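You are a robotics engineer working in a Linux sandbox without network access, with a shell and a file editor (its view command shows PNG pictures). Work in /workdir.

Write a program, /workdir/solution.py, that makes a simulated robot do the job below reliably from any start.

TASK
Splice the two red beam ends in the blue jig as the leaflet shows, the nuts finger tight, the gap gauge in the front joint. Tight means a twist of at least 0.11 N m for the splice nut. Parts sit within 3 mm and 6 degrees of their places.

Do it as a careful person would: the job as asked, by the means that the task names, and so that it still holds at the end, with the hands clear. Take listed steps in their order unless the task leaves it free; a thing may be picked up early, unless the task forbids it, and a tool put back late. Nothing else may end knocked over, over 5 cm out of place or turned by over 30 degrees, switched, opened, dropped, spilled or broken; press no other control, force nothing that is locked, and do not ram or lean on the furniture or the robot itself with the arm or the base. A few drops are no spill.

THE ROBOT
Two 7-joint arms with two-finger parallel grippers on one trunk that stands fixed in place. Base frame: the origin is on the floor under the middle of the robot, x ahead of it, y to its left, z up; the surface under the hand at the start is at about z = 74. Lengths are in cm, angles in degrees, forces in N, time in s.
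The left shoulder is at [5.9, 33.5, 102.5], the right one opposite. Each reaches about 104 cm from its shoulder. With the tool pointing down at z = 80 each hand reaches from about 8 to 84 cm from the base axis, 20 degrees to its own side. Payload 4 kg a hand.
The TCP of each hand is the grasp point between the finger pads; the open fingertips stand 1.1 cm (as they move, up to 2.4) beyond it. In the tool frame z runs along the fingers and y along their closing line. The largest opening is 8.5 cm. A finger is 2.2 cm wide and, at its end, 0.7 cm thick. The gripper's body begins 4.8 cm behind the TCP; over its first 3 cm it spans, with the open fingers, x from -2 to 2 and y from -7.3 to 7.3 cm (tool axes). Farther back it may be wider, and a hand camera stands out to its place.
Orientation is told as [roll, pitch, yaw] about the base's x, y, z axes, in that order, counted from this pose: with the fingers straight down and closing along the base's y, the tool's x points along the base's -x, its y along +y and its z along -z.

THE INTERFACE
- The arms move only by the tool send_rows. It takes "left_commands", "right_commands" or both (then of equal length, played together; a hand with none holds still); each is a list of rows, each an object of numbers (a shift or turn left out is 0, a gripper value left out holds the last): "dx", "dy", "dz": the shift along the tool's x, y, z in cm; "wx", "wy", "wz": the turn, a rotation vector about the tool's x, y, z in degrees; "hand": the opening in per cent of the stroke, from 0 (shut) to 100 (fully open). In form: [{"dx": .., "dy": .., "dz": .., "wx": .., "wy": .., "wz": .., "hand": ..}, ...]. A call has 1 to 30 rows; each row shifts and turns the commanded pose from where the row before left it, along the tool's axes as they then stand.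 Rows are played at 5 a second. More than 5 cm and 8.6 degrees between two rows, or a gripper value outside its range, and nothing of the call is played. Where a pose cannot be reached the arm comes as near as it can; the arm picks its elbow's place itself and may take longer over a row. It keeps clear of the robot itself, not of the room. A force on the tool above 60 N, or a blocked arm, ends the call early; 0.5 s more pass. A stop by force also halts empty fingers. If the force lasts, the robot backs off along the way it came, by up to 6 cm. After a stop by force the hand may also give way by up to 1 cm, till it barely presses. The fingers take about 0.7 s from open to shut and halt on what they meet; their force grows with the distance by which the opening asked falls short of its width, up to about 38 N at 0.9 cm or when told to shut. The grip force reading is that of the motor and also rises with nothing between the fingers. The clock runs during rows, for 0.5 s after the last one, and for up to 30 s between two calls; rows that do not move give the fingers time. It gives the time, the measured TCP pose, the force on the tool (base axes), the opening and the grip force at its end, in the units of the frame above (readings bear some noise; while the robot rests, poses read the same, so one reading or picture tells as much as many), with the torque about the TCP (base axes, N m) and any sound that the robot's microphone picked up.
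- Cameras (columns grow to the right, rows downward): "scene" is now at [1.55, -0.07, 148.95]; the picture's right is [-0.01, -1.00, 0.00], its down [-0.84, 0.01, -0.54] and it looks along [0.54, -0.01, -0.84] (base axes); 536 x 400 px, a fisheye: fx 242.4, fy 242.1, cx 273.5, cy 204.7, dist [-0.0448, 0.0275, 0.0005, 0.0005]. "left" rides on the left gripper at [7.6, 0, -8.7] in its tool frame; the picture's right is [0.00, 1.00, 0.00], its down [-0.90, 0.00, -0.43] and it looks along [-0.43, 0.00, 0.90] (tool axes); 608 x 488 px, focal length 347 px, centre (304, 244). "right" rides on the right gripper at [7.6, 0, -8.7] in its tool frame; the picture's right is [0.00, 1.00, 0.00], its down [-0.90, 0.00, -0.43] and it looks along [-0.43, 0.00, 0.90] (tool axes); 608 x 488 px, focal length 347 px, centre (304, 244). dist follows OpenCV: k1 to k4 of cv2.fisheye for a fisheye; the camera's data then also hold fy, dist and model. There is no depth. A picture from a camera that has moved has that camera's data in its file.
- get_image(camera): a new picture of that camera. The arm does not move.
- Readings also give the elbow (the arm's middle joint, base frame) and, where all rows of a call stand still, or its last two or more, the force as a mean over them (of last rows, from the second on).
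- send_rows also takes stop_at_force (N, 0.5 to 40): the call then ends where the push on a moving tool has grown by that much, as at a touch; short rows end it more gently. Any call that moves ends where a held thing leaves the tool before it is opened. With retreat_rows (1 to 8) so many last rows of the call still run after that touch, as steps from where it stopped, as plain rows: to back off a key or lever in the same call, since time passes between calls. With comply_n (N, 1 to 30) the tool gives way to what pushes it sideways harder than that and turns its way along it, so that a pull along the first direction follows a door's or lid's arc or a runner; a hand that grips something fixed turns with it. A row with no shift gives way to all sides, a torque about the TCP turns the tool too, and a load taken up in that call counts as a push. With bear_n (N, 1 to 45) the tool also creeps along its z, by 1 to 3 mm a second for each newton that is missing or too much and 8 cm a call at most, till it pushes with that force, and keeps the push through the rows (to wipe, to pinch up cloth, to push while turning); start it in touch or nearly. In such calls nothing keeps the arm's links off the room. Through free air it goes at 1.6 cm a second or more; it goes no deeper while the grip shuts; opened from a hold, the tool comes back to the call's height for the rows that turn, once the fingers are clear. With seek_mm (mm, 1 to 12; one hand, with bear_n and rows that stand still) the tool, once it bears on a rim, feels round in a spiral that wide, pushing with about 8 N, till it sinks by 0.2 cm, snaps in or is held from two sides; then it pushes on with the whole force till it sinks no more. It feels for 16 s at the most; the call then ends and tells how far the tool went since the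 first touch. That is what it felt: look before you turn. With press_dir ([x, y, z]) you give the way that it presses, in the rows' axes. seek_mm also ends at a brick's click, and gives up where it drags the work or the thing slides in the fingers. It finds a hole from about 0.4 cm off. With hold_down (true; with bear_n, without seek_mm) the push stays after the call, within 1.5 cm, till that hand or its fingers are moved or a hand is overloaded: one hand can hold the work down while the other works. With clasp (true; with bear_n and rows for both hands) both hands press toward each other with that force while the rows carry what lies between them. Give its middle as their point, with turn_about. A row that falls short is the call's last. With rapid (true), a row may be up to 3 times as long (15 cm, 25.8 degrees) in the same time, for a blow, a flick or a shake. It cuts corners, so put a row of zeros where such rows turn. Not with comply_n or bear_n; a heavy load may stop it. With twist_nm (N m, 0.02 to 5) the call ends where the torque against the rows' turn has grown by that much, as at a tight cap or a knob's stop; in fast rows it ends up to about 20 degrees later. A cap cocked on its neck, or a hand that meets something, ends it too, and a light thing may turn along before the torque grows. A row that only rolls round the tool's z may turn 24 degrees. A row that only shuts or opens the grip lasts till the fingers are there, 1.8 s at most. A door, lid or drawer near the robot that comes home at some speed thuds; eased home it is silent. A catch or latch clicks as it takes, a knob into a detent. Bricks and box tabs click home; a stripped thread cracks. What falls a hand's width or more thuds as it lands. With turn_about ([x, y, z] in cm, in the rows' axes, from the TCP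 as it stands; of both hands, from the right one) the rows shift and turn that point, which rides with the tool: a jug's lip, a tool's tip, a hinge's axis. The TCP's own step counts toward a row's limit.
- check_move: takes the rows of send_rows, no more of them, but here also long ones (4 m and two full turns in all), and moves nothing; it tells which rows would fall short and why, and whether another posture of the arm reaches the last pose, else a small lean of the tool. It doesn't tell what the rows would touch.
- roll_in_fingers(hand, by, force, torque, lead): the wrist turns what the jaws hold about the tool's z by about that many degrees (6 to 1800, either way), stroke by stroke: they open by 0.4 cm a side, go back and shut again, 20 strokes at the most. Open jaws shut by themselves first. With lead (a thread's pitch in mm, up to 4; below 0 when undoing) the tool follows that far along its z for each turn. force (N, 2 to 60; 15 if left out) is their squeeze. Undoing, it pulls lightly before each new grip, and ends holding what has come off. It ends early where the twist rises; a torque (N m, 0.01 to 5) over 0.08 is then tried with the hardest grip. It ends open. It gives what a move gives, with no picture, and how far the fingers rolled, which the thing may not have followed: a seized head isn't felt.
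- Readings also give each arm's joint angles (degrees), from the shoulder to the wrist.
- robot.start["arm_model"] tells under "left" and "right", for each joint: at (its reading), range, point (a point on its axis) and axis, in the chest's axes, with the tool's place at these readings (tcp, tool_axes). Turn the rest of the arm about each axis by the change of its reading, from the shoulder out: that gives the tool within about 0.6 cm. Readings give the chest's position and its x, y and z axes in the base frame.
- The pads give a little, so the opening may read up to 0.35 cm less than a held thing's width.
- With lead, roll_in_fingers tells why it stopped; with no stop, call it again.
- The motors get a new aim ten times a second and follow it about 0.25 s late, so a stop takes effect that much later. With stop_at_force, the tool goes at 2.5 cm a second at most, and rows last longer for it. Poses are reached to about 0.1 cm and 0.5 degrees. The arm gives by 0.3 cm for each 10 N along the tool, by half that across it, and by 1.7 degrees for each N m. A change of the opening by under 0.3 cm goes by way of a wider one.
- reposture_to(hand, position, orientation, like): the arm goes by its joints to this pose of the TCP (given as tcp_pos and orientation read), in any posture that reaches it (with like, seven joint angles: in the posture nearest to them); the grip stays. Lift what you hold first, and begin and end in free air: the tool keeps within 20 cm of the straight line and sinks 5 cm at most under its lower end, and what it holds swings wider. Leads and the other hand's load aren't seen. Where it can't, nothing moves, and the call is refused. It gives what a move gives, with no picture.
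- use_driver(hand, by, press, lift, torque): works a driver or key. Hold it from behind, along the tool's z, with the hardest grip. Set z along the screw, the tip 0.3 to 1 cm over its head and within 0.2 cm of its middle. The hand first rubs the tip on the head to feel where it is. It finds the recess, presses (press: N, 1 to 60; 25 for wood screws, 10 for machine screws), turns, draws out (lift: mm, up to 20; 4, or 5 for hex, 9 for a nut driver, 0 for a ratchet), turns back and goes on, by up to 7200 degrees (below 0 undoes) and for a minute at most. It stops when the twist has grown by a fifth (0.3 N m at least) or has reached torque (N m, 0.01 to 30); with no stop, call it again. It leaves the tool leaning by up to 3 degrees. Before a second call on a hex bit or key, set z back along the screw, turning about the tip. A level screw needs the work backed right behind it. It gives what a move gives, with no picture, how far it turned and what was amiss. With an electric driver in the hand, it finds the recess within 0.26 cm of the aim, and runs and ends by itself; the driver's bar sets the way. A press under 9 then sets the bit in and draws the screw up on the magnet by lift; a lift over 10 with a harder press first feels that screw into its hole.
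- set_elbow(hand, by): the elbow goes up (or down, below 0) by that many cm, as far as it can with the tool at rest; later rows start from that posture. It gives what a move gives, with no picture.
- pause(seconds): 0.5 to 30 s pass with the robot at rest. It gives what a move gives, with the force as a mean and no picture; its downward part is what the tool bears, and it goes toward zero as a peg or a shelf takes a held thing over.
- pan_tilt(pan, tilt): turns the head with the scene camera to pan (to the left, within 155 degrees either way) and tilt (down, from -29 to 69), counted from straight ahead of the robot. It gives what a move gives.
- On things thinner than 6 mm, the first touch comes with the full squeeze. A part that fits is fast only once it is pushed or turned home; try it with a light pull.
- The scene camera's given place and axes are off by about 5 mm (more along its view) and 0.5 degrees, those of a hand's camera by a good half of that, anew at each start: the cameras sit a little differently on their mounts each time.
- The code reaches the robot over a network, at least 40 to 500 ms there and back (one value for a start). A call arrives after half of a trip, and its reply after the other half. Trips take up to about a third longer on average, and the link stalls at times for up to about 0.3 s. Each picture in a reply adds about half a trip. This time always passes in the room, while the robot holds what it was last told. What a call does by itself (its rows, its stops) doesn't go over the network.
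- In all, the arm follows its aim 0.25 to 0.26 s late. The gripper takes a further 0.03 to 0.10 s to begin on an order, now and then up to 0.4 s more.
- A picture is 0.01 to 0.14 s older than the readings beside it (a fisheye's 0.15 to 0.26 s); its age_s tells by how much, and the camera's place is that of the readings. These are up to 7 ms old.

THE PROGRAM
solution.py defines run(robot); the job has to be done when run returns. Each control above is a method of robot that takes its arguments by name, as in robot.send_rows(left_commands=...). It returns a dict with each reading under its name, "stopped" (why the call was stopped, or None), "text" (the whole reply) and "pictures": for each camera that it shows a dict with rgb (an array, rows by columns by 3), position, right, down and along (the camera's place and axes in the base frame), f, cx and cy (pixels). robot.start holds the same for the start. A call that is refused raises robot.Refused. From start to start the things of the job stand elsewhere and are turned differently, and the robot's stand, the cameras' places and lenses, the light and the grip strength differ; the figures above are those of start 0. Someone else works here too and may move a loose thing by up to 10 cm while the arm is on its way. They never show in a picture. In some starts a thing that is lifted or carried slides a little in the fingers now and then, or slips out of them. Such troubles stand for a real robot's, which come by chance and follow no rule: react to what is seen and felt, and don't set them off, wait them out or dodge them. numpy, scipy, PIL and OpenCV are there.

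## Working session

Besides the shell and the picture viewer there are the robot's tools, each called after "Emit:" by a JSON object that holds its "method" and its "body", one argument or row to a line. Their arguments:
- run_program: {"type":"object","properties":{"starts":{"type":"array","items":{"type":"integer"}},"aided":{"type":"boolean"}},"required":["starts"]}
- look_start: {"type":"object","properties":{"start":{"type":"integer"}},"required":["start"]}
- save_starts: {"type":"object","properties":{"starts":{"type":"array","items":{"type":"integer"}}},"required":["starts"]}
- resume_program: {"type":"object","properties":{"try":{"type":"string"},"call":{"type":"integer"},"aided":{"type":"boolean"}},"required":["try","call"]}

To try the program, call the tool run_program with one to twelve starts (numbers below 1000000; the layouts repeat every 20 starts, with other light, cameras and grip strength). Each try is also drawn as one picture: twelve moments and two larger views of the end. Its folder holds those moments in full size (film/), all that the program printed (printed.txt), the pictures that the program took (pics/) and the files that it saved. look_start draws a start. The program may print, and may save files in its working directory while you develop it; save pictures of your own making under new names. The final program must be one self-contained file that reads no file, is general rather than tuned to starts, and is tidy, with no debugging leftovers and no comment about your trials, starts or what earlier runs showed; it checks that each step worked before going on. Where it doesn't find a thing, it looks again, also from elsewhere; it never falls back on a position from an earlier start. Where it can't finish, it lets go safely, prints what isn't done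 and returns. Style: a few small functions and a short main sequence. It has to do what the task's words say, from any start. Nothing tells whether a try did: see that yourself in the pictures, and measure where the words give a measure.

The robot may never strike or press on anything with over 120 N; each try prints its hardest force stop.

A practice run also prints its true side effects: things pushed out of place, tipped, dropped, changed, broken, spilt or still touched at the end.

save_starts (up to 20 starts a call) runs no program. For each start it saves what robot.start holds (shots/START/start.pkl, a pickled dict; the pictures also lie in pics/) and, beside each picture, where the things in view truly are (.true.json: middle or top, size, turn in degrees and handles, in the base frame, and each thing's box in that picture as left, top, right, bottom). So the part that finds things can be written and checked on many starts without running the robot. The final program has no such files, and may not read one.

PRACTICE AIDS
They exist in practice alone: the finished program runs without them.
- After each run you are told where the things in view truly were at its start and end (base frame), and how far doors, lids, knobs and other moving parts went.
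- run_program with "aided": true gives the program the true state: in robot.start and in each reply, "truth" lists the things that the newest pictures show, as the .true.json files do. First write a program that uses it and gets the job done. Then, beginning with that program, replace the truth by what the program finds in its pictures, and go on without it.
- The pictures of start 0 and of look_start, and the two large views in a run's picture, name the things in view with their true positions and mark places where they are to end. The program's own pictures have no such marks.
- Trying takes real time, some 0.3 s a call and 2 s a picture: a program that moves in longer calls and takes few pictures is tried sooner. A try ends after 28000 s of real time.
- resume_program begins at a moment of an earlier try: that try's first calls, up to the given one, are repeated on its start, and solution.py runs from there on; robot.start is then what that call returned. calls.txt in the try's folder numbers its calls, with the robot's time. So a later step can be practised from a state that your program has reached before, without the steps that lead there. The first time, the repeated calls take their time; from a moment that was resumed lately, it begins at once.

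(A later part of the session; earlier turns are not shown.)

```bash
cd /workdir && cat src/c_find.py src/d_arm.py
```

```text
# ---------------------------------------------------------------- finding things on the table

CELL = 0.4
SURE, LIKELY = 0.38, 0.3
SMALL = (BOLT, NUT, WASHER)
COUNTS = {BOLT: 4, NUT: 4, WASHER: 4, PLATE: 2, BEAM: 2, GAUGE: 1, BOARD: 1, RACK: 1}


def clearance(things, points):
    """The least distance of the points from the table and the things."""
    near = [(thing, points[norm(points - thing.pose[:3, 3], axis=1) < thing.shape.size + 4]) for thing in things]
    return min([points[:, 2].min() - TABLE] + [thing.distance(some).min() for thing, some in near if len(some)])


def floors(shape, things, spot):
    """The heights on which a shape may lie at and around a spot."""
    if shape in (BOARD, RACK):
        return np.array([TABLE])
    heights = TABLE + np.arange(0, 7, 0.05)
    columns = (around(0.9 if shape.size < 3 else 5.4, 0.9, heights - 0.025) + [*spot[:2], 0]).reshape(-1, len(heights), 3)
    near = [thing for thing in things if thing.shape is not LEAFLET and thing.distance(spot) < 9]
    solid = np.any([columns[..., 2] < TABLE] + [thing.distance(columns) < 0 for thing in near], axis=0)
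    return np.union1d((solid * heights).max(1), [TABLE, TABLE + 2] if shape is PLATE else [])


def screens(things, spot):
    """The large things that may hide a part of what lies at a spot."""
    return [thing for thing in things if thing.shape in (PLATE, BEAM) and norm(thing.pose[:3, 3] - spot) < 13]


def nearest_views(views, spot, count):
    seeing = [view for view in views if view.shows(around(1, 1) + spot).mean() > 0.3]
    return sorted(seeing, key=lambda view: norm(view.pose[:3, 3] - spot))[:count]


def refit(thing, views, known):
    """The thing fitted to the pictures; one that seems to lie level on what is known does so exactly."""
    shape, others = thing.shape, screens(known, thing.pose[:3, 3])
    free = fit(shape, thing.pose, views, others=others)
    if free.pose[2, 2] < 0 and shape not in (BOLT, GAUGE):
        free.pose = free.pose @ turn(x=180)
    spot, tilt = free.pose[:3, 3], tilt_of(free.pose)
    rise = min(floors(shape, known, spot) + shape.foot(turn()) - spot[2], key=abs)
    if tilt < 22 and abs(rise) < 0.5:
        level = fit(shape, shift(*spot) @ shift(z=rise) @ turn(z=yaw_of(free.pose)), views, LEVEL, (3, 2, 2), others)
        if level.score > free.score - 0.04 or tilt * shape.size < 8:
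            return Thing(shape, level.pose, max(level.score, free.score) + 0.02)
    return free


def identify(shapes, spot, reach, views, known):
    """The one of the shapes that fits the pictures best within reach of a spot, resting on what is known."""
    found = []
    for shape in shapes:
        poses = [shift(spot[0], spot[1], shape.foot(rest)) @ rest for rest in RESTS[shape]]
        step, blur = (0.2, 1.3) if shape.size < 3 else (0.5, 3)
        offsets = around(reach, step, floors(shape, known, spot) - TABLE)
        for pose in search(shape, [shift(z=TABLE) @ pose for pose in poses], views, offsets, blur, 3, screens(known, spot)):
            found.append(refit(Thing(shape, pose), views, known))
    return best(thing for thing in found if thing.shape.size > 3
                or abs(clearance(known, moved(thing.pose, thing.shape.points))) < 0.28)


def identify_askew(shapes, spot, reach, views, known):
    """The large part that fits the pictures best within reach of a spot, however it has fallen."""
    found = []
    for shape in shapes:
        poses = [shift(spot[0], spot[1], TABLE + shape.foot(rest)) @ rest for rest in ASKEW]
        for pose in search(shape, poses, views, around(reach, 0.8, range(7)), 5, 24):
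            found.append(fit(shape, pose, views, FREE, (12, 10, 8, 6, 5, 4, 3), screens(known, spot)))
    return refit(best(found), views, known)


def commonest(rgb):
    """The colour of the table: the middle one of the duller and darker colours."""
    colours = rgb[rgb.sum(2) > 30].astype(float)
    vivid = np.ptp(colours, axis=1)
    return np.median(colours[vivid <= np.median(vivid)], axis=0)


def colour_masks(rgb):
    """Which places show which material; the table's grey is 1."""
    red, green, blue = np.moveaxis(rgb, 2, 0)
    return {JIG: (blue > 1.6 * red) & (blue > 0.6),
            BEAM: (red > 1.6 * green) & (green < 1.5 * blue) & (red > 0.4),
            GAUGE: (green > 2.1 * blue) & (red < 1.6 * green) & (green > 0.7),
            BOARD: (red > 1.45 * blue) & (red < 1.5 * green) & (green < 2.1 * blue) & (red > 0.5),
            LEAFLET: np.minimum(red, blue) > 1.35}


def area(pose, xs, ys):
    """The middles of small square cells that cover a rectangle around a pose."""
    return np.dstack(np.meshgrid(np.arange(*xs, CELL), np.arange(*ys, CELL), indexing="ij")) + pose[:2, 3]


def mosaic(views, points, value=lambda view: view.rgb):
    """What the pictures hold at the points; the nearest cameras count most."""
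    weights = [(lookup(view.free, view.project(points)) * (30 / norm(points - view.pose[:3, 3], axis=2)) ** 10)[..., None]
               for view in views]
    total = sum(weight * np.atleast_3d(lookup(value(view), view.project(points))) for view, weight in zip(views, weights))
    return total / (sum(weights) + 1e-9)


def peaks(values, cells, width, least):
    """The spots where the values, averaged over a width, are greatest; the strongest first."""
    values = ndimage.gaussian_filter(values.astype(float), width / CELL / 3.5, mode="constant")
    tops = (values == ndimage.maximum_filter(values, 5)) & (values > least)
    return cells[tops][np.argsort(-values[tops])]


def clutter(view):
    """High where edges of all directions come together, as at a small part or a hole."""
    return cv2.GaussianBlur(norm(view.lines, axis=2), (0, 0), 7) - norm(view.field(7), axis=2)


def spot_jig(picture):
    """The rough pose of the jig, as the largest patch of blue that the head camera sees on the table."""
    cells = area(shift(), (25, 95), (-50, 50))
    local = moved(inv(camera_pose(picture)), raised(cells, TABLE + 1))
    lens = np.array([[picture["f"], 0, picture["cx"]], [0, picture["fy"], picture["cy"]], [0, 0, 1]])
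    pixels = cv2.fisheye.distortPoints(local[..., :2] / local[..., 2:], lens, np.array(picture["dist"], float))
    rgb = lookup(picture["rgb"], pixels)
    blue = colour_masks(rgb / commonest(rgb))[JIG]
    points = largest_patch(ndimage.binary_opening(ndimage.binary_fill_holes(blue), iterations=3), cells)
    if len(points) * CELL ** 2 < 200:
        return None
    middle, sides, yaw = cv2.minAreaRect(points.astype(np.float32))
    return shift(*middle, TABLE) @ turn(z=wrap(yaw + 90 * (sides[0] > sides[1]), 180))


def largest_patch(mask, cells):
    labels = ndimage.label(mask)[0]
    return cells[labels == np.bincount(labels.ravel(), minlength=2)[1:].argmax() + 1]


def materials(views, points):
    rgb = mosaic(views, points)
    return colour_masks(rgb / commonest(rgb))


def find_leaflet(views, jig):
    """The leaflet that leans behind the jig, by the line on which it stands."""
    cells = area(jig, (-20, 32), (-50, 50))
    rgb = mosaic(views, raised(cells, TABLE + 0.3))
    white = colour_masks(rgb / commonest(rgb))[LEAFLET] & (cells[..., 0] > jig[0, 3] + 7)
    points, feet = largest_patch(ndimage.binary_closing(white), cells), []
    if len(points) * CELL ** 2 < 100:
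        return []
    for yaw in np.arange(-35, 35, 0.5):
        local = points @ turn(z=yaw)[:2, :2]
        feet.append((local[local[:, 0] < np.percentile(local[:, 0], 0.2) + 1], yaw))
    foot, yaw = max(feet, key=lambda item: len(item[0]))
    pose = turn(z=yaw) @ shift(*np.median(foot, axis=0) - [0.6, 0], TABLE) @ turn(y=-63)
    sheet = area(shift(), (1, 14), (-35, 35))
    across = largest_patch(colour_masks(mosaic(views, moved(pose, raised(sheet, 0))) / commonest(rgb))[LEAFLET], sheet)[:, 1]
    return [Thing(LEAFLET, pose @ shift(y=(across.min() + across.max()) / 2))]


def behind(leaflet, spot):
    _, across, out = moved(inv(leaflet.pose), spot)
    return out < 0.5 and abs(across) < 22 - 0.3 * out


def overlap(a, b):
    return (norm(a.pose[:3, 3] - b.pose[:3, 3]) < 1.3 and max(a.shape.size, b.shape.size) < 3
            or b.distance(moved(a.pose, 0.8 * a.shape.points)).min() < -0.03)


def blocks(thing, seat):
    """Whether a thing lies under a seat or close beside it."""
    shadow = raised(moved(thing.pose, thing.shape.points)[:, :2], seat.pose[2, 3])
    return seat.distance(shadow).min() < (1.5 if thing.shape.size < 3 else 0.5)


def gather(finder, shapes, spots, reach, views, known, least, most):
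    """What lies at the spots, each thing once; the search ends when there are enough sure ones."""
    found = []
    for spot in spots:
        spot = np.r_[spot, TABLE + 1.5]
        taken = any(thing.distance(np.r_[spot[:2], thing.pose[2, 3]]) < 0.7
                    for thing in found + known if SURE < thing.score < 1)
        near = nearest_views(views, spot, 3)
        if taken or not near or any(behind(thing, spot) for thing in known if thing.shape is LEAFLET):
            continue
        thing = finder(shapes, spot, reach, near, known)
        rivals = [other for other in found + known
                  if thing and (other.score < 1 or other.shape is thing.shape) and overlap(thing, other)]
        if thing and thing.score > max([least] + [1 if other in known else other.score for other in rivals]):
            found = [other for other in found if other not in rivals] + [thing]
        if sum(thing.score > SURE + 0.1 for thing in found) >= most:
            break
    return sorted(found, key=lambda thing: -thing.score)


def find_things(views, cells, known, doubted):
    """The things on the cells that the known ones lack; of a doubted shape, one more is looked for."""
    things = list(known)
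    masks = materials(views, raised(cells, TABLE + 2))

    def missing(shape):
        return max(COUNTS[shape] - sum(thing.shape is shape and thing.score > SURE for thing in things),
                   shape is doubted and shape in SMALL)

    def cluttered(height, width=1.6, least=0.09):
        for view in views:
            view.overlook(things)
        return peaks(mosaic(views, raised(cells, TABLE + height), clutter)[..., 0], cells, width, least)

    def between_plates():
        plates = [thing.pose[:2, 3] for thing in things if thing.shape is PLATE]
        return [(a + b) / 2 for a, b in zip(plates, plates[1:])]

    for finder, shape, spots, reach, least in (
            (identify, BOARD, lambda: peaks(masks[BOARD], cells, 22, 0.5)[:1], 2.5, 0.25),
            (identify, BEAM, lambda: peaks(masks[BEAM], cells, 10, 0.4), 2.5, SURE),
            (identify_askew, BEAM, lambda: peaks(masks[BEAM], cells, 10, 0.4), 3.2, SURE),
            (identify, GAUGE, lambda: peaks(masks[GAUGE], cells, 3, 0.3), 1.4, LIKELY),
            (identify, PLATE, lambda: sorted(cluttered(2.3), key=lambda spot: -spot[1]), 1, 0.45),
            (identify_askew, PLATE, lambda: cluttered(2.3, 14, 0.01)[:2], 5.6, SURE),
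            (identify, RACK, between_plates, 3, 0.25)):
        if missing(shape):
            found = gather(finder, [shape], spots(), reach, views, things, least, missing(shape))[:missing(shape)]
            things += [Thing(shape, thing.pose) if shape in (BOARD, RACK) else thing for thing in found]
    for least in (SURE, 0.2):
        shapes = [shape for shape in SMALL if missing(shape)]
        if shapes:
            things += gather(identify, shapes, cluttered(1.3), 1.4, views, things, least, sum(map(missing, shapes)))
    return things[len(known):]


# ---------------------------------------------------------------- an arm

class Trouble(Exception):
    """Something did not go as planned."""


class Arm:
    """One arm with its camera; load is the thing in its fingers, in the tool frame."""

    def __init__(self, robot, side):
        self.robot, self.side, self.load, self.asked = robot, side, None, 8.5
        self.shoulder = np.add(robot.start["chest position"], robot.start["arm_model"][side]["point"][1])
        self.sign = np.sign(self.shoulder[1])
        self.rest = shift(42, 52 * self.sign, 102) @ turn(z=90 * self.sign) @ DOWN
        self.read(robot.start)
        self.mount = inv(self.pose) @ camera_pose(robot.start["pictures"][side])

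    def read(self, reply):
        told = shift(*reply[self.side + "_tcp_pos"])
        told[:3, :3] = Rotation.from_euler("xyz", reply[self.side + "_orientation"], degrees=True).as_matrix()
        self.pose = told @ DOWN
        self.width = reply[self.side + "_gripper_width"]
        self.force = np.array(reply[self.side + "_contact_force"])
        return reply

    def call(self, control, **arguments):
        return self.read(getattr(self.robot, control)(hand=self.side, **arguments))

    def send(self, rows, **options):
        """Plays the rows; gives the reason if they were stopped."""
        for first in range(0, len(rows), 30):
            reply = self.read(self.robot.send_rows(**{self.side + "_commands": rows[first:first + 30]}, **options))
            if self.load and (self.width < self.asked + 0.15 or "left the tool" in (reply["stopped"] or "")):
                lost, self.load = self.load, None
                raise Trouble(f"the {lost.shape.name} slipped out of the fingers")
            if reply["stopped"]:
                return reply["stopped"]
        return None

    def follow(self, poses, **options):
        steps = [inv(a) @ b for a, b in zip([self.pose] + poses, poses)]
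        return self.send([dict(zip(("dx", "dy", "dz", "wx", "wy", "wz"), map(float, [*step[:3, 3], *rotvec(step)])))
                          for step in steps], **options)

    def grip(self, width):
        self.asked = width
        if abs(width - self.width) > 0.1:
            self.send([{"hand": float(np.clip(width / 8.5 * 100, 0, 100))}, {}])

    def look(self):
        self.send([{}])
        return View(self.robot.get_image(camera=self.side)["pictures"][self.side], self)

    def posture(self, pose):
        """With the elbow up: the distance from shoulder to wrist, the wrist's bend and its roll."""
        reach = pose[:3, 3] - 31 * pose[:3, 2] - self.shoulder
        span = norm(reach)
        along = min((span ** 2 + 42.1 ** 2 - 31.4 ** 2) / (2 * span), 42.1)
        up = unit(np.cross(reach, np.cross([0, 0, 1], reach)))
        forearm = unit(reach * (1 - along / span) - up * np.sqrt(42.1 ** 2 - along ** 2)) @ pose[:3, :3]
        return span, np.degrees(np.arccos(forearm[2])), np.degrees(np.arctan2(-forearm[1], forearm[0]))

    def reaches(self, pose):
        span, bend, roll = self.posture(pose)
        ahead, aside, _ = pose[:3, 3] - 31 * pose[:3, 2]
        return 28 < span < 70.5 and 15 < bend < 108 and abs(roll) < 150 and ahead > 12 - 0.4 * min(0, aside * self.sign)

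    def strain(self, pose):
        """Small where the wrist has little to roll, and the camera is on the robot's side."""
        roll = self.posture(pose)[2]
        return (abs(roll - self.posture(self.pose)[2]) + 1.5 * abs(abs(roll) - 100)) / 150

    def path(self, start, end, step=4.0):
        """Poses from start to end, turning the way that keeps the wrist within its range."""
        def parts(pose):
            lean = unit(np.cross([0, 0, -1], pose[:3, 2])) * (180 - tilt_of(pose))
            return np.r_[pose[:3, 3], lean, yaw_of(turn(*-lean) @ pose)]
        a, b = parts(start), parts(end)
        rolled = self.posture(start)[2] - self.posture(end)[2]
        b[6] = a[6] + rolled + wrap(b[6] - a[6] - rolled)
        count = int(np.ceil(max(norm((b - a)[:3]), norm((b - a)[3:]) / 1.75) / step - 1e-6))
        return [shift(*s[:3]) @ turn(*s[3:6]) @ turn(z=s[6]) @ DOWN for s in np.linspace(a, b, count + 1)[1:]]

    def room(self, things, poses, width=None):
        """The least distance of the hand and its load from the things, over all of the poses."""
        points = np.vstack([finger_points(width or self.width, side) for side in (1, -1)])
        if self.load and not width:
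            points = np.vstack([points, moved(self.load.pose, self.load.shape.points)])
        return min(clearance(things, np.vstack([moved(pose, some) for pose in poses])) - radius
                   for some, radius in ((points, 0), (HAND_BODY, BALL)))

    def travel(self, end, things):
        """Goes to a pose by the lowest way that is clear, if need be nearer to the robot."""
        def way(stops, step):
            return [pose for a, b in zip(stops, stops[1:]) for pose in self.path(a, b, step)] + [end]
        needed = min(2.5, self.room(things, [self.pose, end]) - 0.2)
        for rise, back in sorted(grid([0, 2, 4, 7, 11, 16], [0, 8, 16]), key=sum):
            a, b = shift(z=rise) @ self.pose, shift(z=rise) @ end
            stops = [self.pose, a, shift(x=-back) @ a, shift(x=-back) @ b, b, end]
            if self.room(things, way(stops, 1.5)) >= needed:
                stopped = self.follow(way(stops, 3.0 if self.load else 4.0))
                if stopped or norm((end - self.pose)[:3, 3]) > 1 or norm(rotvec(inv(end) @ self.pose)) > 3:
                    raise Trouble(stopped or "the arm fell short")
                return
        raise Trouble("no clear way for the arm")

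    def settle(self, pose):
        """Corrects the last fraction of a millimetre."""
        for _ in range(4):
            turned = norm(rotvec(inv(self.pose) @ pose)) > 0.45
            if apart(self.pose, pose) < 0.05 and not turned:
                break
            self.follow([pose if turned else placed(self.pose, pose[:3, 3])] * 2)

    def creep(self, pose, step, force):
        """Goes straight to a pose in steps of this length, and tells whether it was stopped twice at one place."""
        stops = []
        while self.follow(self.path(self.pose, pose, step) + [pose], stop_at_force=force):
            if len(stops) > 3 or stops and norm(self.pose[:3, 3] - stops[-1]) < 0.15:
                return True
            stops.append(self.pose[:3, 3])
        return False

    def rise(self, height):
        end = shift(z=height) @ self.pose
        return self.follow(self.path(self.pose, end, 1.5) + [end])

    def park(self):
        self.call("reposture_to", position=self.rest[:3, 3].tolist(), orientation=[0, 0, float(yaw_of(self.rest))],
                  like=[-27, 15, 0, 97, 0, 68, 117])

    def heading(self, spot):
        return np.degrees(np.arctan2(spot[1] - self.shoulder[1], spot[0] - self.shoulder[0]))

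    def look_from(self, spot, roll, height, things):
        """A picture from above a spot, leaning toward the shoulder as far as reach and room demand."""
        axis = unit(np.cross([0, 0, 1], self.shoulder - spot))
        for lean in (0, 8, 16, 24, -8, -16, 32, 40, 48):
            pose = shift(*spot) @ turn(*axis * lean) @ turn(z=self.heading(spot) + 180 - roll) @ DOWN @ shift(z=-height)
            if self.reaches(pose) and self.room(things, [pose]) > 3:
                self.travel(pose, things)
                return [self.look()]
        return []
```

```bash
cd /workdir && cat src/e_bench.py
```

```text
# ---------------------------------------------------------------- what is where

class Bench:
    """The arms and all that is known to be on the table: fixed things stay, loose ones may be moved."""

    def __init__(self, robot):
        self.robot, self.arms = robot, [Arm(robot, "left"), Arm(robot, "right")]
        self.arm, self.jig, self.fixed, self.loose = None, None, [], []
        self.wanted, self.tried, self.gripped, self.surveys = None, [], [], 0

    def things(self, but=None):
        return self.fixed + [thing for thing in self.loose if thing is not but and thing.score > LIKELY]

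    def use(self, arm):
        """Makes room for an arm by sending the other one to rest."""
        if self.arm and self.arm is not arm:
            self.arm.travel(self.arm.rest, self.things())
            self.arm.park()
        self.arm = arm
        return arm

    def nearest_arm(self, spot):
        return min(self.arms, key=lambda arm: norm(arm.shoulder - spot) - 6 * (arm is self.arm))

    def find_jig(self):
        """Finds the jig, and measures on it how each camera sits on its hand."""
        for arm in self.arms:
            arm.park()
        for pan, tilt in ((0, 52), (15, 45), (-15, 60)):
            self.robot.pan_tilt(pan=pan, tilt=tilt)
            self.robot.pause(seconds=0.5)
            rough = spot_jig(self.robot.get_image(camera="scene")["pictures"]["scene"])
            if rough is not None and all(self.calibrate(self.use(arm), rough) for arm in self.arms):
                return
        raise Trouble("the jig is not to be seen")

    def calibrate(self, arm, rough):
        self.fixed = [Thing(LEAFLET, rough @ shift(10, y) @ turn(y=-63)) for y in (-15, 15)]
        views = []
        for x, y, roll, height in ((0, 0, -130, 22), (-4, -9, -85, 13), (2, -9, -30, 20),
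                                   (-2, 0, 30, 12), (2, 9, 90, 20), (-4, 9, 140, 13)):
            views += arm.look_from(rough[:3, 3] + [x, y * arm.sign, 0], roll, height, self.fixed)
        guess = search(JIG, [rough @ turn(z=yaw) for yaw in range(-8, 9, 2)], views, around(5, 0.4), 3)[0]
        arm.mount, jig = fit_mount(views, arm.mount, fit(JIG, guess, views, LEVEL, (8, 6, 5)).pose)
        self.jig = jig.pose
        self.fixed.append(Thing(JIG, jig.pose))
        return jig.score > LIKELY

    def survey(self, roll=140, height=19):
        """Looks over the whole table."""
        views = []
        for arm in sorted(self.arms, key=lambda arm: arm is not self.arm):
            self.use(arm).grip(8.5)
            for x, y in ((-12, 6), (-12, 19), (-12, 32), (-12, 45), (7, 45), (7, 32), (7, 19), (7, 6)):
                views += arm.look_from(self.jig[:3, 3] + [x, y * arm.sign, 0], roll, height, self.things())
        if not self.loose:
            self.fixed = [thing for thing in self.fixed if thing.shape is not LEAFLET] + find_leaflet(views, self.jig)
        self.update(views, area(self.jig, (-22, 28), (-55, 55)))

    def inspect(self, spot):
        """Looks closely at a spot and its surroundings, from three sides."""
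        arm = self.use(self.nearest_arm(spot))
        arm.grip(8.5)
        way = np.sign(arm.posture(arm.pose)[2])
        views = [view for roll in (140, 75, 10) for view in arm.look_from(spot, way * roll, 11, self.things())]
        if views:
            self.update(views, area(shift(*spot), (np.clip(self.jig[0, 3] - 22.5 - spot[0], -12, 0), 12), (-12, 12)))

    def update(self, views, cells):
        """Checks the loose things on the cells against the pictures, and adds what is new there."""
        kept = []
        for thing in self.loose:
            near = nearest_views(views, thing.pose[:3, 3], 3)
            if len(near) < 2 or norm(cells - thing.pose[:2, 3], axis=2).min() > CELL:
                kept.append(thing)
            else:
                again = refit(thing, near, self.things(but=thing))
                kept += [again] * (again.score > max(SURE, 0.8 * thing.score))
        found = find_things(views, cells, self.fixed + [thing for thing in kept if thing.score > LIKELY],
                            self.wanted.shape if self.surveys else None)
        self.fixed += [thing for thing in found if thing.shape in (BOARD, RACK)]
        self.loose = kept + [thing for thing in found if thing not in self.fixed]

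    def hints(self, seat):
        """The loose things to go for next: first those that lie in a seat's way, then those that may fill it."""
        def tries(thing):
            return sum(apart(thing.pose, pose) < 1.5 for pose in self.tried)
        fresh = [thing for thing in self.loose if thing.score > LIKELY and tries(thing) < 3]
        unsure = [thing for thing in self.loose if seat.shape in SMALL and thing.score < SURE and not tries(thing)]
        return sorted([thing for thing in fresh if thing.shape is seat.shape or blocks(thing, seat)] + unsure,
                      key=lambda thing: 0.1 * tries(thing) - thing.score - 0.3 * (thing.shape is seat.shape) - blocks(thing, seat))

    def find(self, seat):
        """The part to take next for a seat, as seen from close by just now; when no hint is left, the table is surveyed anew."""
        if seat is not self.wanted:
            self.wanted, self.tried, self.gripped, self.surveys = seat, [], [], 0
        while (hints := self.hints(seat)[:10 - len(self.tried)]) or self.surveys < 3:
            if not hints:
                self.tried, self.surveys = [], self.surveys + 1
                self.survey(140 - 85 * self.surveys, 16)
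                continue
            self.tried.append(hints[0].pose)
            self.inspect(hints[0].pose[:3, 3])
            part = best(thing for thing in self.loose
                        if apart(thing.pose, hints[0].pose) < 2 and (thing.shape is seat.shape or blocks(thing, seat)))
            if part and part.score > LIKELY:
                return part
        return None
```

```bash
cd /workdir && cat src/f_task.py; cat build.py dev.py ed.py
```

```text
# ---------------------------------------------------------------- planning a grip

# For each part: its width between the pads, how much wider the jaws open, the fingertips' height over its
# middle, the headings of the grip, the leans of the hand, and how deep it sinks into its seat.
Handling = namedtuple("Handling", "width spare tips headings leans depth")
HANDLING = {
    BOLT: Handling(1.2, 1.6, -0.75, range(0, 360, 15), [0], 0.65),
    PLATE: Handling(5.0, 1.2, -0.25, [90, 270], [0, 8, -8, 14, -14], 3.0),
    BEAM: Handling(0.6, 1.6, 0.45, [90, 270], [0, 8, -8, 16, -16, 24, -24], 2.4),
    WASHER: Handling(2.4, 1.3, -0.1, range(0, 360, 15), [0], 1.4),
    NUT: Handling(1.9, 1.2, -0.35, range(0, 360, 60), [0], 1.15),
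    GAUGE: Handling(1.7, 1.2, -0.3, [90, 270], [0, 10, -10], 1.4),
}
# A grip's pose is that of the tool in the part's frame; rest is how the part is to lie when it is set down.
Grip = namedtuple("Grip", "cost pose width rest")
Plan = namedtuple("Plan", "cost arm grip opening goal")


def square_grips(shape, leans):
    """The ways to hold a part for fitting it."""
    how = HANDLING[shape]
    return [Grip(abs(lean), shift(x, 0, how.tips + 1.1 * abs(np.sin(np.radians(lean)))) @ turn(z=heading) @ turn(y=lean)
                 @ DOWN @ shift(z=-finger_reach(how.width)), how.width, turn())
            for lean, heading, x in grid(leans, how.headings, [4.725, -4.725] if shape is BEAM else [0])]


def rough_grips(part):
    """The ways to get hold of a small part that lies askew, next to a wall or far away."""
    shape, level, grips = part.shape, tilt_of(part.pose) < 1, []
    first = yaw_of(part.pose) if level else np.degrees(np.arctan2(part.pose[1, 2], part.pose[0, 2]))
    step = 15 if shape in (NUT, WASHER) or level and shape is BOLT else 90
    middle = inv(part.pose) @ shift(*moved(part.pose, np.array([0, 0, 0.5 * (shape is BOLT)])))
    for heading, lean, aside, deep in grid(range(0, 360, step), range(-60, 61, 12), [-0.75, -0.4, 0, 0.4, 0.75],
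                                           [0.6, 0.35, 0.1, -0.15]):
        tips = middle @ turn(z=first + heading) @ turn(y=lean) @ DOWN @ shift(aside, 0, deep)
        x, y, z = moved(inv(tips), shape.points).T
        width, held = (2 * np.max((abs(y) + abs(shape.radii[:, 0]))[(abs(x) < 1.1 - rim) & (z < -rim)], initial=0)
                       for rim in (-0.1, 0.18))
        slant, skew = 180 - tilt_of(tips), abs(tips[2, 1])
        rights = slant < 63 and skew < 0.2
        if held > max(0.95 * width, 0.85 * HANDLING[shape].width):
            cost = max(abs(lean), slant) / 4 + 40 * skew if rights else abs(lean) / 4 + 40 + 15 * (heading % 90 > 0)
            cost += 25 * (0.6 - deep) + 5 * abs(aside) + 15 * (held - HANDLING[shape].width)
            grips.append(Grip(cost, tips @ shift(z=-finger_reach(held)), held, turn() if rights else placed(part.pose, 0)))
    return grips


def choose(bench, part, grips, goals):
    """The arm, the grip and the one of the goals that leave the most room at the least cost; a failed grip costs more."""
    spare, things, plans = HANDLING[part.shape].spare, bench.things(but=part), []
    for arm, grip in product(bench.arms, grips):
        way = [shift(z=0.2) @ part.pose @ grip.pose @ shift(z=-back) for back in (0, 1, 2.5, 5)]
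        for opening in grip.width + np.array([spare, spare / 2]) if arm.reaches(way[0]) and arm.reaches(way[-1]) else []:
            room = min(arm.room(things, way, opening), arm.room(things, way[:1], grip.width))
            if room > 0.12:
                cost = grip.cost + 3 * (arm is not bench.arm) + arm.strain(way[0]) - 10 * (opening - grip.width)
                cost += 25 * sum(apart(way[0], old) < 1.5 and norm(rotvec(inv(old) @ way[0])) < 25 for old in bench.gripped)
                plans.append(Plan(cost - 60 * min(room, 0.4) - 3 * min(room, 1.5), arm, grip, opening, None))
            if room > 0.2:
                break
    for plan in sorted(plans, key=lambda plan: plan.cost):
        for goal in goals(plan.arm, plan.grip):
            if all(plan.arm.reaches(shift(z=height) @ goal @ plan.grip.pose) for height in (0, 5)):
                return plan._replace(goal=goal)
    return None


def plan_fitting(bench, part, seat):
    """How one arm can take a part straight to its seat, if it can."""
    def goals(arm, grip):
        return sorted((seat.pose @ turn(z=angle) for angle in range(0, 360, part.shape.period)),
                      key=lambda goal: arm.strain(goal @ grip.pose))
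    if part.shape.size < 3 and tilt_of(part.pose) > 1:
        return None
    return choose(bench, part, square_grips(part.shape, HANDLING[part.shape].leans), goals)


def free_places(bench, arm, part, grip):
    """Poses for a part on the bare table in front of the jig, where both arms can get at it."""
    things, shape = bench.things(but=part), part.shape
    spots = [shift(*bench.jig[:3, 3] + [x, y, shape.foot(grip.rest)]) for x, y in grid([-11, -13.5, -16], range(-12, 13, 3))]
    spots.sort(key=lambda spot: abs(spot[1, 3]) / 30 - min([shape.size + 4] + [thing.distance(spot[:3, 3]) for thing in things]))
    for spot in spots[:4]:
        for goal in sorted((spot @ turn(z=angle) @ grip.rest for angle in range(0, 360, 15)),
                           key=lambda goal: arm.strain(goal @ grip.pose) + 5 * abs(goal[0, 2] + 0.2)):
            above = shift(z=1) @ goal
            if (arm.reaches(goal @ grip.pose) and clearance(things, moved(above, shape.points)) > 0.9
                    and arm.room(things, [above @ grip.pose], grip.width + 1.2) > 0.3):
                yield goal


def plan_moving(bench, part):
    """How a part can be brought to a better place, and if possible be stood upright there."""
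    grips = rough_grips(part) if part.shape.size < 3 else square_grips(part.shape, range(-48, 49, 8))
    return choose(bench, part, grips, lambda arm, grip: free_places(bench, arm, part, grip))


# ---------------------------------------------------------------- handling parts

def pick(bench, part, plan):
    """Takes a part as planned, after a last look from right above it. A thin washer is gripped softly."""
    arm, grip, name = bench.use(plan.arm), plan.grip, part.shape.name
    bench.gripped.append(part.pose @ grip.pose)
    arm.grip(8.5)
    arm.travel(part.pose @ grip.pose @ shift(z=-5), bench.things())
    seen = fit(part.shape, part.pose, [arm.look()], LEVEL, others=screens(bench.things(but=part), part.pose[:3, 3]))
    log("last look", (seen.pose - part.pose)[:2, 3], seen.score)
    if seen.score < 0.5 * part.score or apart(seen.pose, part.pose) > 0.4:
        raise Trouble(f"the {name} is no longer there")
    arm.grip(plan.opening)
    tool = seen.pose @ grip.pose
    if arm.creep(tool @ shift(z=-0.6), 0.5, 5):
        raise Trouble(f"the fingers met something above the {name}")
    arm.settle(tool @ shift(z=-0.6))
    arm.creep(shift(z=-0.4 * (part.shape is WASHER)) @ tool, 0.12, 3.5)
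    log("down", (arm.pose - tool)[:3, 3])
    arm.grip(grip.width - 0.45 if part.shape is WASHER and grip.width > 2 else 0)
    log("gripped", arm.width, arm.force)
    if not -0.3 < arm.width - grip.width < 0.4:
        raise Trouble(f"the fingers missed the {name}")
    arm.load = Thing(part.shape, shift(y=-(inv(arm.pose) @ tool)[1, 3]) @ inv(arm.pose) @ seen.pose)
    bench.loose.remove(part)
    if arm.creep(shift(z=5) @ arm.pose, 0.5, 20):
        arm.load = None
        raise Trouble(f"the {name} does not come free")


def check_load(arm):
    """Looks whether the load has slid in the fingers, and takes note of where it is now."""
    view, shape, held = arm.look(), arm.load.shape, arm.load.pose
    keep(arm, view)
    view.pose = inv(arm.pose) @ view.pose
    stiffness, steps = LEVEL if shape.size < 3 else PINCHED, np.arange(-1.5, 1.55, 0.1)
    swung = [shift(z=2) @ turn(y=angle) @ shift(z=-2) @ held for angle in range(-24, 25, 4)]
    offsets = grid(steps / 2, [0], [0]) if shape is WASHER else grid(steps if shape.size > 3 else [0], [0], steps[12:])
    kept = fit(shape, held, [view], stiffness, (3, 2, 2))
    slid = best(fit(shape, pose, [view], stiffness, (3, 2, 2))
                for pose in search(shape, [held] if shape is WASHER else swung, [view], offsets, 1.3, 3))
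    log("in hand", arm.width, "kept", (kept.pose - held)[:3, 3], kept.score,
        "slid", (slid.pose - held)[:3, 3], rotvec(slid.pose @ inv(held)).round(), slid.score)
    if slid.score > max(kept.score + 0.1, 0.25):
        arm.load.pose = slid.pose
    elif kept.score > LIKELY:
        arm.load.pose = kept.pose


def release(arm):
    arm.load = None
    arm.grip(min(arm.width + 1, 8.5))
    arm.rise(5)


def set_down(bench, arm, goal):
    """Stands the load on the table."""
    shape = arm.load.shape
    arm.travel(shift(z=5) @ goal @ inv(arm.load.pose), bench.things())
    check_load(arm)
    tool = goal @ inv(arm.load.pose)
    if not arm.creep(shift(z=1.5) @ tool, 0.5, 5):
        arm.creep(shift(z=-1) @ tool, 0.12, 3)
    log("set down", (arm.pose - tool)[:3, 3])
    release(arm)
    bench.loose.append(Thing(shape, goal, 0.9))


def insert(bench, arm, goal):
    """Lowers the load into its seat, and feels for the way in if it lands on a rim."""
    def left():
        return arm.pose[2, 3] - home[2, 3]

    def press(force):
        arm.creep(shift(z=-left() - 0.5) @ arm.pose, 0.12, force)
        log("touch", (arm.pose - home)[:3, 3], arm.force)

    shape, depth = arm.load.shape, HANDLING[arm.load.shape].depth
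    slack = {WASHER: 0.7, NUT: 1.14}.get(shape, 0.3)
    arm.travel(shift(z=depth + 2.5) @ goal @ inv(arm.load.pose), bench.things())
    for aside in (0, 0.12, -0.12, 0.24, -0.24):
        check_load(arm)
        home = goal @ shift(y=aside * (shape is GAUGE)) @ inv(arm.load.pose)
        if not arm.creep(shift(z=depth + 0.35) @ home, 0.4, 5):
            arm.settle(shift(z=depth + 0.35) @ home)
            arm.creep(shift(z=-0.5) @ home, 0.12, 4)
        log("touch", (arm.pose - home)[:3, 3], arm.force)
        if left() > slack and aside and shape is not GAUGE:
            arm.send([{}] * 3, bear_n=8, seek_mm=3)
            log("seek", (arm.pose - home)[:3, 3], arm.force)
            press(4)
        if 0.15 < left() < depth - 0.4:
            press(9)
        if left() < slack:
            return
        arm.rise(depth + 1.3 - left())
    raise Trouble(f"the {shape.name} does not go into its place")


def tighten(arm, goal):
    """Runs a nut down until it has proved tight twice; one that binds on the way is turned back first."""
    def roll(by, **limit):
        reply = arm.call("roll_in_fingers", by=by, force=15, lead=float(np.sign(by) * PITCH), **limit)
        log("roll", reply["fingers rolled"], reply["stopped"], arm.width, (arm.pose - goal)[:3, 3])
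        return np.sign(by) * abs(reply["fingers rolled"]) / 3600 * PITCH, "torque asked" in (reply["stopped"] or "")

    arm.load, left, proofs = None, THREAD, 0
    for _ in range(12):
        gone, tight = roll(720, torque=TWIST)
        left -= gone
        if tight and left > 0.25:
            left, tight = min(left - roll(-360)[0], THREAD), False
        proofs = proofs + 1 if tight else 0
        if proofs == 2:
            return arm.rise(5)
        arm.grip(max(arm.width, 2.7))
        height = finger_reach(2) + HANDLING[NUT].tips + max(left, 0)
        arm.creep(shift(*goal[:3, 3]) @ shift(z=height) @ turn(z=yaw_of(arm.pose)) @ DOWN, 0.12, 5)
    raise Trouble("the nut does not run down its bolt")


def confirm(bench, seats):
    """Looks which of the seats hold their parts; a part that sits amiss counts as loose again."""
    arm, spot = bench.arm, np.mean([seat.pose[:3, 3] for seat in seats], axis=0)
    arm.grip(8.5)
    roll = arm.posture(arm.pose)[2]
    views = [view for back in (0, 70) for view in arm.look_from(spot, roll - back * np.sign(roll), 9, bench.things())]
    for seat in seats:
        bench.fixed = [thing for thing in bench.fixed if thing is not seat]
        seen = fit(seat.shape, seat.pose, views, others=[thing for thing in bench.fixed if apart(thing.pose, seat.pose) < 10])
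        log("placed", seat.shape.name, (seen.pose - seat.pose)[:3, 3], rotvec(seen.pose @ inv(seat.pose)).round(), seen.score)
        keep(arm, views[-1], seat)
        if seen.score > (0.33 if seat.shape.size < 3 else 0.4):
            bench.loose = [thing for thing in bench.loose if thing.shape is not seat.shape or apart(thing.pose, seen.pose) > 1]
            if norm((seen.pose - seat.pose)[:3, 3]) < 0.3 and tilt_of(seen.pose) < 6:
                bench.fixed.append(seat)
            else:
                bench.loose.append(seen)


def install(bench, part, seat):
    """Brings a part into its seat or, if it lies badly for that, to a better place."""
    fitting = plan_fitting(bench, part, seat)
    plan = fitting or plan_moving(bench, part)
    log("FOUND", part.shape.name, part.pose[:3, 3], yaw_of(part.pose), tilt_of(part.pose), part.score,
        "fit" if fitting else "MOVE", plan and (plan.arm.side, round(plan.cost), round(180 - tilt_of(part.pose @ plan.grip.pose)), round(180 - tilt_of(plan.grip.pose)), round(float(plan.grip.width), 1), round(float(plan.opening), 1)))
    if not plan:
        raise Trouble(f"there is no way to take hold of the {part.shape.name}")
    pick(bench, part, plan)
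    if not fitting:
        set_down(bench, plan.arm, plan.goal)
        return
    insert(bench, plan.arm, plan.goal)
    if part.shape is NUT:
        tighten(plan.arm, plan.goal)
        bench.fixed.append(seat)
    else:
        release(plan.arm)
        confirm(bench, [seat])
    if seat not in bench.fixed:
        raise Trouble(f"the {part.shape.name} does not sit right")


def let_go(bench):
    """Frees the working hand: what it holds is stood on the table, and it rises clear."""
    arm = bench.arm
    if arm.load:
        places = free_places(bench, arm, arm.load, Grip(0, inv(arm.load.pose), arm.width, turn()))
        set_down(bench, arm, next(places, placed(arm.pose @ arm.load.pose, bench.jig[:3, 3] + [-14, 0, 1])))
    arm.grip(min(arm.width + 1, 8.5))
    arm.rise(max(0, TABLE + 13 - arm.pose[2, 3]))


def recover(bench, seat):
    """After a mishap: frees the hand, and looks what has become of the part and of the bolts that stand free."""
    spot = np.r_[bench.arm.pose[:2, 3], TABLE + 4]
    let_go(bench)
    bench.inspect(spot)
    plates = [thing for thing in bench.things() if thing.shape is PLATE]
    seats = [seat] * (seat.shape is not NUT) + [bolt for bolt in bench.fixed if bolt.shape is BOLT
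                                                and all(plate.distance(bolt.pose[:3, 3]) > 4 for plate in plates)]
    if seats and norm(spot - bench.jig[:3, 3]) < 12 + 2 * seat.shape.size:
        confirm(bench, seats)


# ---------------------------------------------------------------- the job

# The leaflet's steps: each part with its seat in the jig's frame.
STEPS = ([(BOLT, shift(0, y, 4.13)) for y in HOLES] + [(PLATE, shift(0, 0, 3.3))]
         + [(BEAM, shift(0, y, 3.8)) for y in (-4.77, 4.77)] + [(PLATE, shift(0, 0, 4.3))]
         + [(WASHER, shift(0, y, 4.72)) for y in HOLES] + [(NUT, shift(0, y, 5.35)) for y in HOLES]
         + [(GAUGE, shift(-4.72, 0, 6.52))])


def assemble(bench):
    """Fills the seats in the leaflet's order, going on after each mishap."""
    seats, mishap = [Thing(shape, bench.jig @ pose) for shape, pose in STEPS], False
    for _ in range(4 * len(seats)):
        seat = next((seat for seat in seats if seat not in bench.fixed), None)
        if not seat:
            return
        try:
            if mishap:
                recover(bench, seat)
            elif part := bench.find(seat):
                install(bench, part, seat)
            else:
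                print(f"No {seat.shape.name} is to be seen.")
                return
            mishap = False
            save(bench)
        except (Trouble, bench.robot.Refused) as trouble:
            print(f"Mishap: {trouble}.")
            log("TROUBLE", trouble, bench.arm.pose[:3, 3])
            mishap = True


def withdraw(bench):
    """Takes the hands clear of the work, and tells what is not done."""
    done = Counter(thing.shape for thing in bench.fixed)
    lacking = [f"{count} x {shape.name}" for shape, count in (Counter(shape for shape, _ in STEPS) - done).items()]
    print("Not fitted: " + ", ".join(lacking) if lacking else "The splice is complete.")
    with suppress(Trouble, bench.robot.Refused):
        if bench.arm:
            let_go(bench)
            bench.use(None)


def run(robot):
    bench = Bench(robot)
    try:
        bench.find_jig()
        bench.survey()
        assemble(bench)
    except (Trouble, robot.Refused) as trouble:
        print(f"Stopped: {trouble}.")
    withdraw(bench)
import sys,glob,ast,re
src=''.join(open(f).read() for f in sorted(glob.glob('/workdir/src/*.py')))
if sys.argv[1]!='final':
    rest=[a for a in sys.argv[2:] if not a.endswith('.py')]
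    src+=open('/workdir/dev.py').read()+f'\nLAST={int(sys.argv[1])}\nRESUME={tuple(rest)!r}\n'
    src+=''.join(open(a).read() for a in sys.argv[2:] if a.endswith('.py'))
else:
    drop=set()
    for n in ast.walk(ast.parse(src)):
        if isinstance(n,ast.Expr) and isinstance(n.value,ast.Call) and getattr(n.value.func,'id','') in ('log','keep','save'): drop|=set(range(n.lineno,n.end_lineno+1))
    src=''.join(l for i,l in enumerate(src.splitlines(True),1) if i not in drop)
compile(src,'s','exec'); open('/workdir/solution.py','w').write(src); print(src.count('\n'),'lines')


# ================= DEV
import pickle,glob,time,traceback,sys
np.set_printoptions(suppress=True,precision=2,linewidth=200)
SHAPES={s.name:s for s in (BOLT,NUT,WASHER,PLATE,BEAM,GAUGE,JIG,BOARD,RACK,LEAFLET)}
class G: n=0; t=0; last=None; truth=[]; pic=None; k=0
def log(*a):
    s=' '.join('%.2f'%x if isinstance(x,(float,np.floating)) else str(x) for x in a)
    open('log.txt','a').write(f'[{G.n} {G.t:.0f}s] {s}\n')
class Proxy:
    def __init__(s,r): s.r=r; s.start=r.start; s.Refused=r.Refused
    def __getattr__(s,name):
        def call(**k):
            rep=getattr(s.r,name)(**k); G.n+=1; G.t=rep.get('time',G.t); G.last=rep
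            if name=='get_image': G.truth=rep.get('truth',[]); G.pic=list(rep['pictures'].values())[0]
            open('replies.txt','a').write(f'## {G.n} {name} {({a:(b if "commands" not in a else (len(b),b[0])) for a,b in k.items()})}\n{rep["text"] if name!="get_image" else ""}\n')
            if rep.get('stopped') and 'stop_at_force' not in k: log('  stopped:',rep['stopped'])
            return rep
        return call
def pack(T): return [(t.shape.name,t.pose,t.score) for t in T]
def unpack(T): return [Thing(SHAPES[n],p,s) for n,p,s in T]
_look=Arm.look
def look(arm):
    v=_look(arm); v.n=G.n
    P=dict(G.pic); P['rgb']=cv2.imencode('.png',P['rgb'])[1]
    pickle.dump(dict(P=P,side=arm.side,mount=arm.mount,pose=arm.pose,width=arm.width,truth=G.truth,by=[f.name for f in traceback.extract_stack()[-6:-1]],
        load=pack([arm.load] if arm.load else []),fixed=pack(G.b.fixed),loose=pack(G.b.loose)),open(f'v{G.n:04d}.pkl','wb'))
    return v
Arm.look=look
def keep(arm,view,thing=None):
    pose=thing.pose if thing else arm.pose@arm.load.pose; sh=(thing or arm.load).shape
    for T in G.truth:
        if sh.name in T['name'] and norm(pose[:3,3]-T['centre'])<2: log('   truth-believed',T['centre']-pose[:3,3],'yaw',float(wrap(T['yaw']+90-yaw_of(pose),sh.period)),'tilt',T['tilt'])
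def save(b):
    pickle.dump(dict(n=G.n,jig=b.jig,fixed=pack(b.fixed),loose=pack(b.loose),arm=b.arms.index(b.arm),
        arms=[dict(mount=a.mount,pose=a.pose,width=a.width) for a in b.arms],start=b.robot.start),open(f'state{G.n:04d}.pkl','wb'))
    k=sum(t.shape in HANDLING for t in b.fixed); log('=== STATE',k,'cpu %.0f'%time.process_time(),'wall %.0f'%(time.time()-G.t0))
    if k>=LAST: raise StopIteration
_find_jig,_survey,_run=Bench.find_jig,Bench.survey,run
def find_jig(b):
    G.b=b
    if not RESUME: return _find_jig(b)
    S=G.S; G.n=S['n']; b.jig=S['jig']; b.fixed=unpack(S['fixed']); b.loose=unpack(S['loose']); b.arm=b.arms[S['arm']]
    for a,d in zip(b.arms,S['arms']): a.__dict__.update(d)
    Thing.__eq__=lambda a,c: a is c or isinstance(c,Thing) and a.shape is c.shape and a.score==c.score==1 and norm(a.pose-c.pose)<.1
def survey(b,*a):
    if a or not RESUME: _survey(b,*a)
    log('SURVEY',a,' '.join(f'{t.shape.name[:4]}{t.score*100:.0f}' for t in b.fixed+b.loose if .25<t.score and (t.score<1 or not a)))
    if not a and not RESUME: log('jig',b.jig[:2,3],yaw_of(b.jig)); save(b)
Bench.find_jig,Bench.survey=find_jig,survey
def run(robot):
    robot=Proxy(robot); G.t0=time.time(); cv2.setNumThreads(1)
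    if RESUME:
        G.S=pickle.load(open(f'/workdir/runs/{RESUME[0]}/state{int(RESUME[1]):04d}.pkl','rb')); robot.start=G.S['start']
    try: _run(robot); log('END')
    except StopIteration: pass
    except Exception: log(traceback.format_exc()); print(traceback.format_exc()[-400:])
def sub(f,a,b):
    s=open(f).read(); assert s.count(a)==1,(f,a,s.count(a)); open(f,'w').write(s.replace(a,b))
def tail(f,a,b):
    s=open(f).read(); open(f,'w').write(s[:s.index(a)]+b)
def swap(f,a,z,b):
    s=open(f).read(); i=s.index(a); j=s.index(z,i+1); open(f,'w').write(s[:i]+b+s[j:])
A,B,C,D,E,F=['/workdir/src/'+n+'.py' for n in ('a_geom','b_vision','c_find','d_arm','e_bench','f_task')]
```

```bash
cd /workdir && cat t17.py; cat stats.py; cat sec.sh rep.sh; cat show.py; ls runs | tail -15; ls runs/015_28 | head -20; cat t16.py
```

```text
from t14 import *
def at(run,n):
    R='runs/'+run.replace('_','_start'); S=pickle.load(open([f for f in sorted(glob.glob(R+'/state*.pkl')) if int(f[-8:-4])<=n][-1],'rb')); b=bench_from(S)
    v=loadview([f for f in sorted(glob.glob(R+'/v*.pkl')) if int(f[-8:-4])>n][0]); b.loose=v.loose; b.fixed=v.fixed
    k=sum(t.shape in HANDLING for t in b.fixed); return b,Thing(STEPS[k][0],b.jig@STEPS[k][1])
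if __name__=='__main__':
  import re
  for run in sys.argv[1:]:
    seen=set()
    for l in open('runs/'+run.replace('_','_start')+'/log.txt'):
        m=re.match(r'\[(\d+) .*FOUND [a-z ]*\[([^\]]*)\]',l)
        if m:
            p=np.array(m[2].split(),float)
            if tuple(p.round()) in seen or int(m[1])>1400: continue
            seen.add(tuple(p.round())); b,seat=at(run,int(m[1])); part=min(b.loose,key=lambda t:norm(t.pose[:3,3]-p))
            if 'MOVE' in l and tilt_of(part.pose)<1 and part.shape is not NUT: continue
            txt,f,plan=tell(b,part,seat)
            if not f or plan.opening-plan.grip.width<1: print(run,m[1],txt,flush=True)
import glob,re,sys
from collections import defaultdict,Counter
S=defaultdict(Counter)
for f in sorted(glob.glob(f'runs/{sys.argv[1]}*/log.txt')):
    if len(sys.argv)>2 and any(f'start{x}/' in f for x in sys.argv[2:]): continue
    for blk in open(f).read().split('FOUND ')[1:]:
        name=blk.split(' [')[0]; kind='fit' if ' fit ' in blk.split('\n')[0] else 'MOVE'; first=blk.split('TROUBLE')[0]
        S[name][kind]+=1
        if kind=='fit': S[name]['looks%d'%first.count('in hand')]+=1
        if 'TROUBLE' in blk: S[name]['trouble']+=1
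for k,v in S.items(): print(k,dict(sorted(v.items())))
#!/bin/bash
# sec.sh run from to
awk -v a=$2 -v b=$3 '{ if (match($0,/^\[[0-9]+ /)) n=substr($0,2,RLENGTH-2)+0; if (n>=a && n<=b) print }' runs/${1/_/_start}/log.txt | sed 's/ [0-9]*s\]/]/; s/  */ /g; s/\[ /[/g; s/\b0\.\([0-9]\)/.\1/g' | cut -c1-${4:-200}
#!/bin/bash
# rep.sh run from to side
awk -v a=$2 -v b=$3 '/^## /{n=$2+0} n>=a && n<=b' runs/${1/_/_start}/replies.txt | grep -v "^time\|chest\|head pan\|^$\|torque:\|joints allow\|elbow\|gripper_force\|mean force\|^${4:-left}_" | sed "s/'//g; s/\(\.[0-9][0-9]\)[0-9e-]*/\1/g; s/\(left\|right\)_//; s/; the commanded pose is now the measured one//" | tr '\n' ' ' | sed 's/## /\n/g; s/{dx[^}]*}//g' | cut -c1-${5:-330}; echo
# show.py run n[:crop[:scale]] ...   draws saved views with load / fixed things
from off import *
SHAPES={s.name:s for s in (BOLT,NUT,WASHER,PLATE,BEAM,GAUGE,JIG,BOARD,RACK,LEAFLET)}
def unpack(T): return [Thing(SHAPES[n],p,s) for n,p,s in T]
def loadview(f):
    d=pickle.load(open(f,'rb')); d['P']['rgb']=cv2.imdecode(d['P']['rgb'],1)
    v=View(d['P'],NS(**d)); v.d=NS(**d); v.fixed=unpack(d['fixed']); v.loose=unpack(d['loose']); v.n=int(f[-8:-4])
    v.load=[Thing(t.shape,d['pose']@t.pose) for t in unpack(d['load'])]
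    return v
def rv(run,n): return loadview(glob.glob(f'runs/{run}*/v{int(n):04d}.pkl' if '_' not in run else f'runs/{run.replace("_","_start")}/v{int(n):04d}.pkl')[0])
if __name__=='__main__':
    ims=[]; mode=sys.argv[2]
    for n in sys.argv[3:]:
        v=rv(sys.argv[1],n); T=(v.load if 'l' in mode else [])+([t for t in v.fixed+v.loose if t.shape is not LEAFLET and t.score>.3] if 'a' in mode else [])
        if 'h' in mode: ims.append(draw(v,T,3,gamma=.7).crop((224*3,215*3,384*3,345*3)))
        else: ims.append(draw(v,T,2,gamma=.8).resize((520,417),Image.LANCZOS))
    mont(ims,'tmp/a.png',min(3,len(ims)))
013_start17
013_start4
014_start14
015_start20
015_start21
015_start23
015_start24
015_start27
015_start28
015_start32
015_start33
015_start34
015_start36
015_start37
015_start39
from show import *
cv2.setNumThreads(1)
for R in sorted(glob.glob(f'runs/{sys.argv[1]}*')):
    SS=[pickle.load(open(f,'rb')) for f in sorted(glob.glob(R+'/state*.pkl'))]
    def at(k):
        S=next((S for S in SS if sum(n in ('bolt','nut','washer','cover plate','beam end','gap gauge') for n,_,_ in S['fixed'])==k),None)
        if not S: return None,None
        return unpack(S['fixed']),[loadview(f) for f in [f for f in sorted(glob.glob(R+'/v*.pkl')) if int(f[-8:-4])<=S['n']][-2:]]
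    J=SS[0]['jig']; out=R[-2:]
    for k in (8,17):
        F,V=at(k)
        if not F: break
        ends=[]
        for t in F:
            if t.shape is BEAM:
                a=fit(BEAM,t.pose,V,LEVEL,others=[x for x in F if x is not t and x.shape in (BEAM,GAUGE,PLATE)])
                y=np.sign((inv(J)@t.pose)[1,3]); p=moved(inv(t.pose)@J,np.array([-4.725,(inv(J)@t.pose)[1,3]-y*4.5,6.55]))
                ends.append(moved(inv(J)@a.pose,p)[:2]+[4.725,0])
        out+=f' | mid {np.mean(ends,0)} diff {ends[1]-ends[0]}'
        if k==17:
            g=fit(GAUGE,F[-1].pose,V,LEVEL,others=[x for x in F if x.shape is BEAM]); out+=f' gauge {(inv(J)@g.pose)[:2,3]+[4.725,0]} {wrap(yaw_of(inv(J)@g.pose),180):.1f}'
    print(out)ls: cannot access 'runs/015_28': No such file or directory
```

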